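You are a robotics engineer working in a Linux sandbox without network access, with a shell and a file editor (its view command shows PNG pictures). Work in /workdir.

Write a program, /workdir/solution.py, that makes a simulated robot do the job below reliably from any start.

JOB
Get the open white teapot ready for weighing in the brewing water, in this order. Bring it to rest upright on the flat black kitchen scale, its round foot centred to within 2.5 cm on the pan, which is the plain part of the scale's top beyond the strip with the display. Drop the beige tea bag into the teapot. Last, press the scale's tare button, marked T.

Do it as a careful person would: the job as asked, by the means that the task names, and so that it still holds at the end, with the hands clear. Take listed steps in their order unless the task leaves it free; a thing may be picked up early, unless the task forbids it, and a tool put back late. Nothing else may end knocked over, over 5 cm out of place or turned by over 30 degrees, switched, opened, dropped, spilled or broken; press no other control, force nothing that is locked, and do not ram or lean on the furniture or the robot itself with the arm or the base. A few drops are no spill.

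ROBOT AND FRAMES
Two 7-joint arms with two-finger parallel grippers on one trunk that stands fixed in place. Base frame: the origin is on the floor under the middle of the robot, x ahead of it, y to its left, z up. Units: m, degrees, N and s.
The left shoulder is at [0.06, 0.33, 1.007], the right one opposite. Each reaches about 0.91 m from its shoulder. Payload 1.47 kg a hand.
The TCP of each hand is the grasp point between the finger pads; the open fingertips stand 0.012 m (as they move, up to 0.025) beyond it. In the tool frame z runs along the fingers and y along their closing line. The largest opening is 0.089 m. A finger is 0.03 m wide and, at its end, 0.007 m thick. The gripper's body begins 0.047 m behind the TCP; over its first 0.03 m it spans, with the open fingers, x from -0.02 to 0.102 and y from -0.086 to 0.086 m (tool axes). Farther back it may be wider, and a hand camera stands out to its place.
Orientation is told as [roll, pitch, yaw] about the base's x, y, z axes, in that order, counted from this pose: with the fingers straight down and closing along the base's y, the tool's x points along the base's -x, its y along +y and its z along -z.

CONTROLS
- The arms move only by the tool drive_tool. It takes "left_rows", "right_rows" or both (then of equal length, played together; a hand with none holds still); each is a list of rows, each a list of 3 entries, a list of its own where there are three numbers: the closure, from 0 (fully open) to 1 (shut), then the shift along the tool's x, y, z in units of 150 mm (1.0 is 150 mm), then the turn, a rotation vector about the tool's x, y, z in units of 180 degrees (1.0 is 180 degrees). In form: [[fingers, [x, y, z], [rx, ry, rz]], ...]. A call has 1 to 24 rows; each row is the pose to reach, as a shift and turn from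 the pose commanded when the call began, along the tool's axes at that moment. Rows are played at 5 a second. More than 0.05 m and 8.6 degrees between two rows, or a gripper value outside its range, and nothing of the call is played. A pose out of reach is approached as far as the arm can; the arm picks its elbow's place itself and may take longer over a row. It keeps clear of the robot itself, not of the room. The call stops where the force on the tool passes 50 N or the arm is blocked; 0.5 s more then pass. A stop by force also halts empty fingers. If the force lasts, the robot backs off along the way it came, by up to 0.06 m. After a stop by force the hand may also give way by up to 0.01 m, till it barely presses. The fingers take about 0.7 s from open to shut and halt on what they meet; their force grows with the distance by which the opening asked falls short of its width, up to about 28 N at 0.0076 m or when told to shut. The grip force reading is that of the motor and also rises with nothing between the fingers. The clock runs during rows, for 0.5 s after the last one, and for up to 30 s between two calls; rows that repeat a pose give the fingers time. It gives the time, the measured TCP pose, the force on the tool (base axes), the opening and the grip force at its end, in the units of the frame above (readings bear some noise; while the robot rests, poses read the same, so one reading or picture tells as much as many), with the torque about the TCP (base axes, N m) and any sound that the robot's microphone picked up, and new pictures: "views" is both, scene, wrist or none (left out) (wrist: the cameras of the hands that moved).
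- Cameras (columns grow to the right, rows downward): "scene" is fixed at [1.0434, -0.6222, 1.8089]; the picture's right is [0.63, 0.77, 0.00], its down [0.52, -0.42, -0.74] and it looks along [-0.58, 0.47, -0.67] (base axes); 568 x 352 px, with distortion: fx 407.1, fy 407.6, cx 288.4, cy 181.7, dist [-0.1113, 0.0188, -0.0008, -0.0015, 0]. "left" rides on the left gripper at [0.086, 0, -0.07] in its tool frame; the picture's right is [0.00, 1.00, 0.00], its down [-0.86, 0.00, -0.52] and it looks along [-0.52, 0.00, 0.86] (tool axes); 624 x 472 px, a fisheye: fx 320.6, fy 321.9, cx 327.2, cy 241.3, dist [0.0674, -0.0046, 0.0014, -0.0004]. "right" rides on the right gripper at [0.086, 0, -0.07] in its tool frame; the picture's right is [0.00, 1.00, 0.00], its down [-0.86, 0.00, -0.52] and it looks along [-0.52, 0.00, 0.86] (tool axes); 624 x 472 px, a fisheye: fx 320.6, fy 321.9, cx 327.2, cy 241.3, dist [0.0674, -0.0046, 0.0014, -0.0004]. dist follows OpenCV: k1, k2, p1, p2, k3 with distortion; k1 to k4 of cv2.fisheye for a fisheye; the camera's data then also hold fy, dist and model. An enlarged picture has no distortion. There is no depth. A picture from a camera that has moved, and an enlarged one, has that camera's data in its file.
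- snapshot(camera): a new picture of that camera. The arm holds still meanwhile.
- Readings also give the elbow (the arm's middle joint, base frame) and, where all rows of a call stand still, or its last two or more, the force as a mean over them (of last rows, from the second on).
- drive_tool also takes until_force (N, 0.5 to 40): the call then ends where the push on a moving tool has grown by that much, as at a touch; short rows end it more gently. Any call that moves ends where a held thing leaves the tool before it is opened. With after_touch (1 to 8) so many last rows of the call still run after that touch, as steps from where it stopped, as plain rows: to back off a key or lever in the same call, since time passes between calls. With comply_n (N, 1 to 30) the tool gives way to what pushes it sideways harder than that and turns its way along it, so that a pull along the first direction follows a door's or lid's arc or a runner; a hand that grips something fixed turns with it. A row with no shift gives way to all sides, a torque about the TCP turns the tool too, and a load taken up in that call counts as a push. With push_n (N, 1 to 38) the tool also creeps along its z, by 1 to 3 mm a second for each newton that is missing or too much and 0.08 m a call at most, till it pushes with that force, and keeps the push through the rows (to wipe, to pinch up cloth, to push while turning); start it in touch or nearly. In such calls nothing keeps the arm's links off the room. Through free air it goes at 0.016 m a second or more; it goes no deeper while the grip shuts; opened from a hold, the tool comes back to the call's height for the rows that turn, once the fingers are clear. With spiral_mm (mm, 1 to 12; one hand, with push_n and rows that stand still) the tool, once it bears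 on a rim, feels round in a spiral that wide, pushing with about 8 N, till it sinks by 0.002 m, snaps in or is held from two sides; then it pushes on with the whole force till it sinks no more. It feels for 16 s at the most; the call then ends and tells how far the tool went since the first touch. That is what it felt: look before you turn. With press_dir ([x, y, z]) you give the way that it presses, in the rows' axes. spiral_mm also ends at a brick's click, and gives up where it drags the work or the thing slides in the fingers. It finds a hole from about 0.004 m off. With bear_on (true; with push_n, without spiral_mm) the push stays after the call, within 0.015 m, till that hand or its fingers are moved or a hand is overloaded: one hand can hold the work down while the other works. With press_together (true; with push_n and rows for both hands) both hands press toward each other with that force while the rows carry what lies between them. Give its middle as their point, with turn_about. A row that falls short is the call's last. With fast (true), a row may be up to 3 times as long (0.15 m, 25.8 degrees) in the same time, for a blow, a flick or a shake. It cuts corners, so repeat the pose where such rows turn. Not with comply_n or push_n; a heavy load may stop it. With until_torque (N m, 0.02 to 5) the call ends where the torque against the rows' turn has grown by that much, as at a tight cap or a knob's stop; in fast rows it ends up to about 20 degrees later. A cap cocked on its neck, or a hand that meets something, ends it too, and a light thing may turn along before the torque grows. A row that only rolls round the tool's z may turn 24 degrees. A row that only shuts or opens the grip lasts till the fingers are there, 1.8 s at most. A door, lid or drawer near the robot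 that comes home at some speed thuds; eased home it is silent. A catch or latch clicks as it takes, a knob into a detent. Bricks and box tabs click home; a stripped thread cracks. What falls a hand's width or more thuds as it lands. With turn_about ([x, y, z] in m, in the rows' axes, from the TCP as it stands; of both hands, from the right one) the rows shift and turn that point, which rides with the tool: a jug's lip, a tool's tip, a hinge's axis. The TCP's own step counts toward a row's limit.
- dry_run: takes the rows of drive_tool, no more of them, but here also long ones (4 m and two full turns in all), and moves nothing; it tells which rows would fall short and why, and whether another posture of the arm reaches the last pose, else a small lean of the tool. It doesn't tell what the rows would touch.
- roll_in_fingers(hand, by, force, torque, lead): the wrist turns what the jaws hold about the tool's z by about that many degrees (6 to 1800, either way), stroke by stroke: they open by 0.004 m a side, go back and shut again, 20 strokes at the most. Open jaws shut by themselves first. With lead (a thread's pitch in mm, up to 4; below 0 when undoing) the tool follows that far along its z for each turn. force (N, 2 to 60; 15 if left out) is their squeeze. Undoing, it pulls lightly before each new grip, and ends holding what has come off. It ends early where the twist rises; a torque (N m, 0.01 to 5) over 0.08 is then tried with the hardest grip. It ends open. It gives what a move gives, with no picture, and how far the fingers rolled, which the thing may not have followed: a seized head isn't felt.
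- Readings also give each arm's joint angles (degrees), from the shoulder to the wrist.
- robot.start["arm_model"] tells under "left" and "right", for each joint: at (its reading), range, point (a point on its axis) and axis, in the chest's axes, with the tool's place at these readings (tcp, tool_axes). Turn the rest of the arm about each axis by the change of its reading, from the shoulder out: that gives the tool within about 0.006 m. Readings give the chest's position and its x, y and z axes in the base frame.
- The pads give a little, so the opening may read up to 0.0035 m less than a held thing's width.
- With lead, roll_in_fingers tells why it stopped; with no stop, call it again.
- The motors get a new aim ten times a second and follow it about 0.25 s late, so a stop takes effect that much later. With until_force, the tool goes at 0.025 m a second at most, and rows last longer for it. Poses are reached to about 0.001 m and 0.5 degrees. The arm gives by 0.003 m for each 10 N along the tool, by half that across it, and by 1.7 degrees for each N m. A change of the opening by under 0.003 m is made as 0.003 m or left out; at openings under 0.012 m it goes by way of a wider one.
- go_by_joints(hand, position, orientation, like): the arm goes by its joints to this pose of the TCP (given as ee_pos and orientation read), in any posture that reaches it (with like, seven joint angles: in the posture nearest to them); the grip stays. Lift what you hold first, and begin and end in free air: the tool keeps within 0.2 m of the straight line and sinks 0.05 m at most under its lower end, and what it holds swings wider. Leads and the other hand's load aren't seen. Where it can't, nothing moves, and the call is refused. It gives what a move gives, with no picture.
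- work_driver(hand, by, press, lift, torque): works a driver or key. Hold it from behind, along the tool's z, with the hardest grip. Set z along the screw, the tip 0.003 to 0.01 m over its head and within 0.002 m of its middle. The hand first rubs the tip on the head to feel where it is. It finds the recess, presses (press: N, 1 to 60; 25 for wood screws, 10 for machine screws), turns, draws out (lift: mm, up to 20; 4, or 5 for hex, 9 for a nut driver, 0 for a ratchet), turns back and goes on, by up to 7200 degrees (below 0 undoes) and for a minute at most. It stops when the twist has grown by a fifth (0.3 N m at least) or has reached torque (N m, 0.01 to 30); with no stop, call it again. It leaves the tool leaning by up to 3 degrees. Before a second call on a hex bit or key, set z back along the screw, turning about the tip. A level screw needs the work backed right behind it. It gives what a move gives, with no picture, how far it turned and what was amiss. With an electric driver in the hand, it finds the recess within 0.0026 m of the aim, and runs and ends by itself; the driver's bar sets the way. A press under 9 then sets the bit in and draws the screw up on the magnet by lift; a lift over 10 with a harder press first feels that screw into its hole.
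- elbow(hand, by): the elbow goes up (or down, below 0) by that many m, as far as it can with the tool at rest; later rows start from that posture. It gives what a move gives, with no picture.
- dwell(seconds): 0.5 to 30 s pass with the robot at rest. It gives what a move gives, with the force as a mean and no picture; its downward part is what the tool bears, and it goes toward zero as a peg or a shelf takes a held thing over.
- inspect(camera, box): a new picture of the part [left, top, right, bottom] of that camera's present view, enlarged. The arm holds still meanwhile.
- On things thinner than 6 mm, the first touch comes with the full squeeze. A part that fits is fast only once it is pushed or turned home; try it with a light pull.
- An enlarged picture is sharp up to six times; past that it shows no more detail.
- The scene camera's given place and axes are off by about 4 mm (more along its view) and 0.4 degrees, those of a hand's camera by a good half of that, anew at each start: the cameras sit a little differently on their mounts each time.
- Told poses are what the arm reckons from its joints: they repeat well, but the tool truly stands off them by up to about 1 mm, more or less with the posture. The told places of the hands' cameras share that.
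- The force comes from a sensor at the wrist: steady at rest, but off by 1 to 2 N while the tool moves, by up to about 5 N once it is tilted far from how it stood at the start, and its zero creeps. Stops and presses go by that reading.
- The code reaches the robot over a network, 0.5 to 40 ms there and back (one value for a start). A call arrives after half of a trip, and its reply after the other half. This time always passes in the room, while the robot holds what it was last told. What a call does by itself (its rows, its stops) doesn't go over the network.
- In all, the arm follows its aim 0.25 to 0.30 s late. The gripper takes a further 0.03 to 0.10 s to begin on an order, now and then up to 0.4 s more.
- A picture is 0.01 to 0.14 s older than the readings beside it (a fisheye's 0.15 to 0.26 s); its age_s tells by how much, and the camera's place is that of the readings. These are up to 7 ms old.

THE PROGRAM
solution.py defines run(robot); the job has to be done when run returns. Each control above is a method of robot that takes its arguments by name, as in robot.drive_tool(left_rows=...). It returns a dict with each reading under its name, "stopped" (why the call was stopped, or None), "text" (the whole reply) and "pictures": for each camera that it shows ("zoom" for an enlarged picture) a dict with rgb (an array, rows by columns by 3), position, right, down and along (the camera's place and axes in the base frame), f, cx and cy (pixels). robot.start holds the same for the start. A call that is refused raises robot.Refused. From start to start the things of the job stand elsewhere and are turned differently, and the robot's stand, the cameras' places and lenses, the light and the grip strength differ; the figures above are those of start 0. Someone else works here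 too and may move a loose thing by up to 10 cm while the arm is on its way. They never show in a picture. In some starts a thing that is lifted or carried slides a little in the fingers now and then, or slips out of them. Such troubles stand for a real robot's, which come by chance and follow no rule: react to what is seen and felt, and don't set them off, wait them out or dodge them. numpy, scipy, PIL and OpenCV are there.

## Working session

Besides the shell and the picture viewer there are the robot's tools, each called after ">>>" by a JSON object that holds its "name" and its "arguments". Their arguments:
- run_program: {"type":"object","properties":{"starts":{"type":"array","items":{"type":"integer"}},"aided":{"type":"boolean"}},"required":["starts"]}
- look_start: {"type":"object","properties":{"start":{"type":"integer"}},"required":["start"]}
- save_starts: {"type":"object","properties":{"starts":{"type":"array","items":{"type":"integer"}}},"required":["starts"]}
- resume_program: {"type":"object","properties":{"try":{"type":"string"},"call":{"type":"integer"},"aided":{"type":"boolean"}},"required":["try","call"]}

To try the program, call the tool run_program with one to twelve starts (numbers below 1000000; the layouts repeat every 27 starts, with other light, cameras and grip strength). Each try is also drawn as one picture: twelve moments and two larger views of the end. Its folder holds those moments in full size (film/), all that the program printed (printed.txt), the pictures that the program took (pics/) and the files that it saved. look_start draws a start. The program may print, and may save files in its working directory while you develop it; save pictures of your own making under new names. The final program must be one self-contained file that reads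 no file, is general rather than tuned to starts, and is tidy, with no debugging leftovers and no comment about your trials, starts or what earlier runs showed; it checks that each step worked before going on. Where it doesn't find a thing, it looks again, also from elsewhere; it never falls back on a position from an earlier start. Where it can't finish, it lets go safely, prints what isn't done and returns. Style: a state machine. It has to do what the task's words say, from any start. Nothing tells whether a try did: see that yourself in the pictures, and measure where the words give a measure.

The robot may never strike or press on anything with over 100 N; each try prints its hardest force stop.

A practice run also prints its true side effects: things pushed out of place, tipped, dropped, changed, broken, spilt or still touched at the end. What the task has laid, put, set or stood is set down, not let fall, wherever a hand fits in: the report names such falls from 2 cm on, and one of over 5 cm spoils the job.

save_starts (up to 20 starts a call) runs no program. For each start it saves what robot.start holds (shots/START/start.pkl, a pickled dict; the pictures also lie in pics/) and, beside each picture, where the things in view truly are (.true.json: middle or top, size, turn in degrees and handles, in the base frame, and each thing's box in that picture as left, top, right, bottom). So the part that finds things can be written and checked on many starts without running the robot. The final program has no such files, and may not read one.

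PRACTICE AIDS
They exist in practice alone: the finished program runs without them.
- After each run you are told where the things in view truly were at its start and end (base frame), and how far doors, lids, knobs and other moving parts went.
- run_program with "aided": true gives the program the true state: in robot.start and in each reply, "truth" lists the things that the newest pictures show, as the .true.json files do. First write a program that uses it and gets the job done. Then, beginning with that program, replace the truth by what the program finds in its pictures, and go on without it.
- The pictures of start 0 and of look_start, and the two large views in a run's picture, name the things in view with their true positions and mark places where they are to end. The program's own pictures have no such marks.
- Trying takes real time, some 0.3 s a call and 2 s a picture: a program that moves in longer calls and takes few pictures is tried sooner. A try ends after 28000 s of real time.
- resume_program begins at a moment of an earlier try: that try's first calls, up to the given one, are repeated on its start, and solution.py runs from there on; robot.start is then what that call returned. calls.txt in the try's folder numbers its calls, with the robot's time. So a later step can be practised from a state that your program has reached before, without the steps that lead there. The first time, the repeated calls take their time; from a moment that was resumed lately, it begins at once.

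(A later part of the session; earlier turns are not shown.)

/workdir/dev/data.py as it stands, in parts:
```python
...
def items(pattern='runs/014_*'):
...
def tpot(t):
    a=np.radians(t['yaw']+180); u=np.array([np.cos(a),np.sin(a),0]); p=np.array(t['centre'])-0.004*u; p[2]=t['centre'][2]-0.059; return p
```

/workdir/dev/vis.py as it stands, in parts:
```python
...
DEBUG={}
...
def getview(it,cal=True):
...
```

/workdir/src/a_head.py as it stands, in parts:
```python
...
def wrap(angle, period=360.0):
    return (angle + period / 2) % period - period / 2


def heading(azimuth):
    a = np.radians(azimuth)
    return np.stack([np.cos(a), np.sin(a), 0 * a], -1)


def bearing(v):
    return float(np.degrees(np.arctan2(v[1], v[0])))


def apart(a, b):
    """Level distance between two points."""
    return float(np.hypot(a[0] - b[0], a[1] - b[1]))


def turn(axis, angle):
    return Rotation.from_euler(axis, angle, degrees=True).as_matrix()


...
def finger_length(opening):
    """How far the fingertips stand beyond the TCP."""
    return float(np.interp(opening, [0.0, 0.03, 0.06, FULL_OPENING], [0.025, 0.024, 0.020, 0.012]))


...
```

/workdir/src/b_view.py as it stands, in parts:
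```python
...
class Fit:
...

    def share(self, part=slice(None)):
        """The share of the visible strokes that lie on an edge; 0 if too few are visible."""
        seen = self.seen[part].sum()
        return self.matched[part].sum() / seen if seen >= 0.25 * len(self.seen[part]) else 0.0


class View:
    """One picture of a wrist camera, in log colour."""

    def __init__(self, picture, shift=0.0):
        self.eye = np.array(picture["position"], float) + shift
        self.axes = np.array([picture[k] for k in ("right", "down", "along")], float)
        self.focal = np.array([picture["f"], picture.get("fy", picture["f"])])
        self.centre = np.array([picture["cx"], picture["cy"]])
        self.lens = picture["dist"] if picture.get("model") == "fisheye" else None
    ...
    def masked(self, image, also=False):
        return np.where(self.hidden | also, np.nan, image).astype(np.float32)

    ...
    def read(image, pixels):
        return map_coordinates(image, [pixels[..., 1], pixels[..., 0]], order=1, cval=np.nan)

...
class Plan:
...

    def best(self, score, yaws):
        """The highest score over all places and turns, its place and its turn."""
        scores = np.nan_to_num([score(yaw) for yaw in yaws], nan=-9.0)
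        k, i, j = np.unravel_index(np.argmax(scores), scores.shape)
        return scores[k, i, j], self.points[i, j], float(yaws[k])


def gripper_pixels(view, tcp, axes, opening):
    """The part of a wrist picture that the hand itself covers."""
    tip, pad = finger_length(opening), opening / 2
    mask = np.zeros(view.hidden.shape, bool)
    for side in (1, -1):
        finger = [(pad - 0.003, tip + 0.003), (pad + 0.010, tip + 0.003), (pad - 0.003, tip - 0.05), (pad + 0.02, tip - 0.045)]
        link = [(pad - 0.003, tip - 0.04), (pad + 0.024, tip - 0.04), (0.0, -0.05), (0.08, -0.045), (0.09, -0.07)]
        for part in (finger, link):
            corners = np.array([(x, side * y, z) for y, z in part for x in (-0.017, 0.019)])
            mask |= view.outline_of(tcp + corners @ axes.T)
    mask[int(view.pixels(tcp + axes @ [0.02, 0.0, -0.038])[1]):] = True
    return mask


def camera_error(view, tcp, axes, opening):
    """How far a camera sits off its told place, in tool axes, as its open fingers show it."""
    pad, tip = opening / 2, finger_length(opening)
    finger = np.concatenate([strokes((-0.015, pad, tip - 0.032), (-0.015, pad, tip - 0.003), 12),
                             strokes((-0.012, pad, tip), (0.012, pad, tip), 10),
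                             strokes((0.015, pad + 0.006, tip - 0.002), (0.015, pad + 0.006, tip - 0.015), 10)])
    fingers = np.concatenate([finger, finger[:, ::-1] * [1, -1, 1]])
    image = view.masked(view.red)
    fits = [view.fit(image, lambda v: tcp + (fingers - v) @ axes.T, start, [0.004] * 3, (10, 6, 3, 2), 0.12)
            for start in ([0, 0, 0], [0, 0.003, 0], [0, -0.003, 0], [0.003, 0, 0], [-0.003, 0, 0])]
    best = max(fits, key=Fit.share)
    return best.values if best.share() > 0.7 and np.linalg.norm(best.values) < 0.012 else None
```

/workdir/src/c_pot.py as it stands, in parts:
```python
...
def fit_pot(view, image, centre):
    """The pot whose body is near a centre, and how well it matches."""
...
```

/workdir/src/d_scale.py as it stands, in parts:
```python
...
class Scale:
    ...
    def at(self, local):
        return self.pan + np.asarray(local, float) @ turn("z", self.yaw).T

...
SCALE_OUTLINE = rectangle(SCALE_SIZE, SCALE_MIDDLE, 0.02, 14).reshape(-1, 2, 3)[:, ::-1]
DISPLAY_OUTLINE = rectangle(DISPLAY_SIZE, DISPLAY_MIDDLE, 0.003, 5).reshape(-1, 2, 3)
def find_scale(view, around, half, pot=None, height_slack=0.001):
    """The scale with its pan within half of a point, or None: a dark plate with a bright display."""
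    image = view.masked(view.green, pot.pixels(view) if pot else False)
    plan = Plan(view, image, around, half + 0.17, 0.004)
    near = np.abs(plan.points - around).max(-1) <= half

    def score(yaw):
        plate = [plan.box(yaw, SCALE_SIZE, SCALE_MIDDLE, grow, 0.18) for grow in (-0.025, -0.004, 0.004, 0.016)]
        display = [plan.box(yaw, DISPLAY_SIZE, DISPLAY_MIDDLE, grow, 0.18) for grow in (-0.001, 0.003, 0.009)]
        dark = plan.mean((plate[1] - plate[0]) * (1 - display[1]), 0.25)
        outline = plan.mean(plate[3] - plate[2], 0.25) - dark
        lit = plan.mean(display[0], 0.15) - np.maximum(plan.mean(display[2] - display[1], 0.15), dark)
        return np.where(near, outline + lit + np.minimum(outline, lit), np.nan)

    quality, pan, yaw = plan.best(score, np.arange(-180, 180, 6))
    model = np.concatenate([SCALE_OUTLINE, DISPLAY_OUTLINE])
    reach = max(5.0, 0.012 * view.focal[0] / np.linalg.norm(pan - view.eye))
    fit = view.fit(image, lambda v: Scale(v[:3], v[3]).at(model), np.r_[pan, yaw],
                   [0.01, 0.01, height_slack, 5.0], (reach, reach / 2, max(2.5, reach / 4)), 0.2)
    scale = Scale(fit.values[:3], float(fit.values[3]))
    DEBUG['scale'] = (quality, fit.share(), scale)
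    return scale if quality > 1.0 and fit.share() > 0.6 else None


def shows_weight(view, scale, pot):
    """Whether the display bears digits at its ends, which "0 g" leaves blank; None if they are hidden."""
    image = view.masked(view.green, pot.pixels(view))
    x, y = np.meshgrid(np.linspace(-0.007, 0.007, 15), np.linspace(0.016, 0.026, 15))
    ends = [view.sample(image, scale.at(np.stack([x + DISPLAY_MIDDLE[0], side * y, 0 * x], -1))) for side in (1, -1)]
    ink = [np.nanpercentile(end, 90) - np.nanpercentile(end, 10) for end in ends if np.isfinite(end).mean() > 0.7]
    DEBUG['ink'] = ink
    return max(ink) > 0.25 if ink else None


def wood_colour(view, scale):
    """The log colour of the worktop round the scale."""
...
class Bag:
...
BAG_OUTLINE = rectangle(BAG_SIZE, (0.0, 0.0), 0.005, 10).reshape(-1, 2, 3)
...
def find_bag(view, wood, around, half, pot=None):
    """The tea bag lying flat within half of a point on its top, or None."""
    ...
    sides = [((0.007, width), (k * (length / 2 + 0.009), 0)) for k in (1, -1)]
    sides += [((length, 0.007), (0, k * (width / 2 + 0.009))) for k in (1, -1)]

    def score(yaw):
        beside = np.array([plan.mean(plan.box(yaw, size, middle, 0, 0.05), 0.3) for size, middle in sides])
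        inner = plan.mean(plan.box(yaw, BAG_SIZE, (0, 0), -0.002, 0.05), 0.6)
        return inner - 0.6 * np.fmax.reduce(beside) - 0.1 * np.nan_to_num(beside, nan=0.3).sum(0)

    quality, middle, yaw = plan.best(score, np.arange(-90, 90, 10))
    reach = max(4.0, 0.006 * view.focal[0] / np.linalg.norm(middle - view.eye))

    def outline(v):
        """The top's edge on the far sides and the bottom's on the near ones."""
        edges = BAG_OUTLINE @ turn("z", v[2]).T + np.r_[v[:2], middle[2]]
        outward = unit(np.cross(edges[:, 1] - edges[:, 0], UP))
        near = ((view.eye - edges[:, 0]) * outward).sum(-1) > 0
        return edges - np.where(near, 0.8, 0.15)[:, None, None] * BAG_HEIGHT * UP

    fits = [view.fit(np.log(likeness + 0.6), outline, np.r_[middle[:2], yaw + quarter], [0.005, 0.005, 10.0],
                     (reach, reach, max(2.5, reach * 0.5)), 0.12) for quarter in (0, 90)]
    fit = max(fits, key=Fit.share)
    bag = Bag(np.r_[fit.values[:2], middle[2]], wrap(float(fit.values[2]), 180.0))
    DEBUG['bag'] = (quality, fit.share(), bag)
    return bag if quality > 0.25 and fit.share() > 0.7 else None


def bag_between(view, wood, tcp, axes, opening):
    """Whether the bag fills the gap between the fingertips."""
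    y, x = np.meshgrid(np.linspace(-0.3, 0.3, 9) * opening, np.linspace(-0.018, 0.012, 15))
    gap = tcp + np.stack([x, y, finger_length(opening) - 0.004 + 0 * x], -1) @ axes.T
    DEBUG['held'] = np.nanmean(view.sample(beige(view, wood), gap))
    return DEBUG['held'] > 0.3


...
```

View /tmp/m.png

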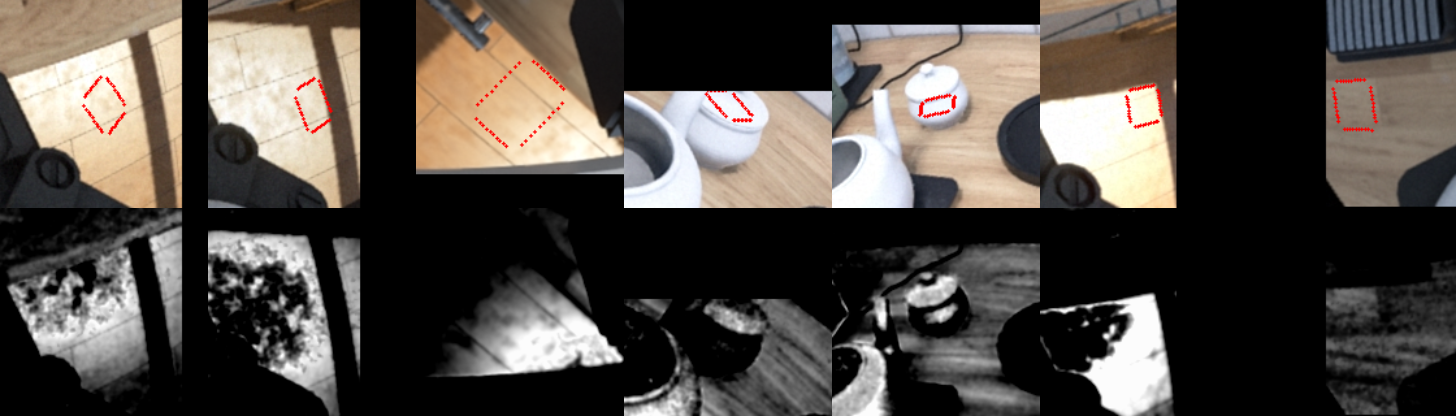

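```bash
cd /workdir && python - <<'EOF'
s=open('src/b_view.py').read()
i=s.index("    def share("); j=s.index("class View")
s=s[:i]+'''    def share(self, part=slice(None), visible=0.25):
        """The share of the visible strokes that lie on an edge; hidden ones count beyond a limit."""
        seen = self.seen[part]
        return self.matched[part].sum() / max(seen.sum(), visible * len(seen))


'''+s[j:]
i=s.index("    def best("); j=s.index("def gripper_pixels")
s=s[:i]+'''    def peaks(self, score, yaws, floor):
        """Up to three places and turns, well apart, that score above a floor; the best first."""
        scores = np.nan_to_num([score(yaw) for yaw in yaws], nan=floor)
        for _ in range(3):
            k, i, j = np.unravel_index(np.argmax(scores), scores.shape)
            if scores[k, i, j] > floor:
                DEBUG['peak'] = scores[k, i, j]
                yield self.points[i, j], float(yaws[k])
            scores[:, np.linalg.norm(self.points - self.points[i, j], axis=-1) < 0.03] = floor


'''+s[j:]
s=s.replace("pad, tip = opening / 2, finger_length(opening)\n    finger =","pad, tip = opening / 2 + 0.0007, finger_length(opening)\n    finger =")
open('src/b_view.py','w').write(s)
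s=open('src/d_scale.py').read()
i=s.index("    quality, pan, yaw = plan.best"); j=s.index("def shows_weight")
s=s[:i]+'''    model = np.concatenate([SCALE_OUTLINE, DISPLAY_OUTLINE])
    for pan, yaw in plan.peaks(score, np.arange(-180, 180, 6), 1.3):
        reach = max(5.0, 0.012 * view.focal[0] / np.linalg.norm(pan - view.eye))
        fit = view.fit(image, lambda v: Scale(v[:3], v[3]).at(model), np.r_[pan, yaw],
                       [0.01, 0.01, height_slack, 5.0], (reach, reach / 2, max(2.5, reach / 4)), 0.2)
        DEBUG['scale'] = (DEBUG['peak'], fit.share(visible=0.35), Scale(fit.values[:3], float(fit.values[3])))
        if fit.share(visible=0.35) > 0.7:
            return Scale(fit.values[:3], float(fit.values[3]))
    return None


'''+s[j:]
s=s.replace("return max(ink) > 0.25 if","return max(ink) > 0.4 if")
i=s.index("    quality, middle, yaw = plan.best"); j=s.index("def bag_between")
s=s[:i]+'''    def outline(v):
        """The top's edge on the far sides and the bottom's on the near ones."""
        edges = BAG_OUTLINE @ turn("z", v[2]).T + np.r_[v[:2], around[2]]
        outward = np.cross(edges[:, 1] - edges[:, 0], UP)
        near = ((view.eye - edges[:, 0]) * outward).sum(-1) > 0
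        return edges - np.where(near, 0.8, 0.15)[:, None, None] * BAG_HEIGHT * UP

    for middle, yaw in plan.peaks(score, np.arange(-90, 90, 10), 0.3):
        reach = max(4.0, 0.006 * view.focal[0] / np.linalg.norm(middle - view.eye))
        fits = [view.fit(np.log(likeness + 0.6), outline, np.r_[middle[:2], yaw + quarter], [0.005, 0.005, 10.0],
                         (reach, reach, max(2.2, reach * 0.4)), 0.16) for quarter in (0, 90)]
        fit = max(fits, key=Fit.share)
        DEBUG['bag'] = (DEBUG['peak'], fit.share(visible=0.7), Bag(np.r_[fit.values[:2], around[2]], wrap(float(fit.values[2]), 180.0)))
        if fit.share(visible=0.7) > 0.8:
            return Bag(np.r_[fit.values[:2], around[2]], wrap(float(fit.values[2]), 180.0))
    return None


'''+s[j:]
open('src/d_scale.py','w').write(s)
EOF
cat > /tmp/t9.py <<'EOF'
exec(open('/workdir/dev/vis.py').read())
W={}; good=[]; bad=[]; H=[]
for it in items(sys.argv[1]):
    T=it['T']; k=(it['run'],it['cam'])
    if 'teapot' not in T or 'tea bag' not in T: continue
    v=getview(it); tp=tpot(T['teapot']); b=np.array(T['tea bag']['centre'])
    if it['n'] in (4,5): W[k]=wood_colour(v,find_scale(v,np.array([0.7,0.1,0.92]),0.3,None,0.03))
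    if 0.003<v.w<0.01:
        guess=v.p-0.041*heading(bearing(v.R[:,2]))-0.112*UP+0.003*v.R[:,2]
        q,m=fit_pot(v,v.masked(v.blue),guess+BALL_HEIGHT*UP); H.append((it['run'][9:],it['n'],round(m,2),np.round((guess-tp)*1000).astype(int),np.round((q.foot-tp)*1000).astype(int),round(q.tilt),T['teapot']['tilt']))
    if v.p[2]<0.99 and v.w<0.06 or b[2]>0.95: continue
    bg=find_bag(v,W[k],np.array([0.7,0.2,0.918]),0.3,Pot(tp,UP,0.0))
    if bg is None: continue
    q,m,s=DEBUG['bag']
    if apart(s.middle,b)<0.03 and b[2]<0.92: good.append((round(float(q),2),round(float(m),2),it['run'][9:],it['n'],it['cam'][0],np.round((s.middle-b)*1000)[:2].astype(int).tolist(),round(s.yaw)))
    else: bad.append((round(q,2),round(m,2),it['run'][9:],it['n'],np.round(s.middle,2).tolist()))
print(len(good),len(bad), 'survey',sorted((g[2],g[3]) for g in good if g[3] in (4,5)).__len__(), 'near',[(g[0],g[1]) for g in good if g[3] in (32,57)])
for g in sorted(bad,key=lambda g:-g[0]*g[1])[:10]: print('bad',*g)
print('wrong yaw',[g for g in good if abs(g[-1]-20)>6])
for h in H[::3]: print(*h)
EOF
python /tmp/t9.py 'runs/014_*'
```

```text
74 0 survey 16 near [(0.78, 0.9), (0.7, 1.0), (0.7, 1.0), (0.82, 0.85), (0.85, 1.0), (0.56, 1.0), (0.82, 0.95), (0.8, 0.97)]
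wrong yaw [(0.61, 0.93, '11', 21, 'r', [3, 0], 13), (0.67, 1.0, '4', 10, 'r', [1, 24], -72), (0.86, 0.86, '4', 29, 'r', [2, 17], -69), (0.77, 1.0, '8', 21, 'r', [7, 10], -73)]
10 14 0.42 [ 3 -1 -1] [-2  1  0] 3 2
10 19 0.42 [2 0 1] [0 1 0] 1 0
11 17 0.42 [1 0 0] [-1  0 -1] 1 0
4 19 0.33 [ 3  2 -1] [-4  1  1] 3 2
4 24 0.33 [1 2 0] [-3  2  2] 2 1
4 44 0.25 [2 0 0] [-3  2  1] 2 1
5 17 0.42 [1 0 1] [-1  0  0] 1 0
6 16 0.42 [1 0 0] [-1  3  0] 1 0
6 22 0.58 [-4  1  6] [-1  2  1] 1 0
7 21 0.5 [1 1 1] [ 0  0 -1] 1 0
7 41 0.42 [2 0 0] [0 1 0] 1 0
8 16 0.42 [ 2 -1  0] [-1  2  1] 1 1
8 22 0.58 [-1  2  4] [0 3 2] 2 1
9 19 0.33 [ 3 -2  1] [ 0 -2 -1] 2 1
```

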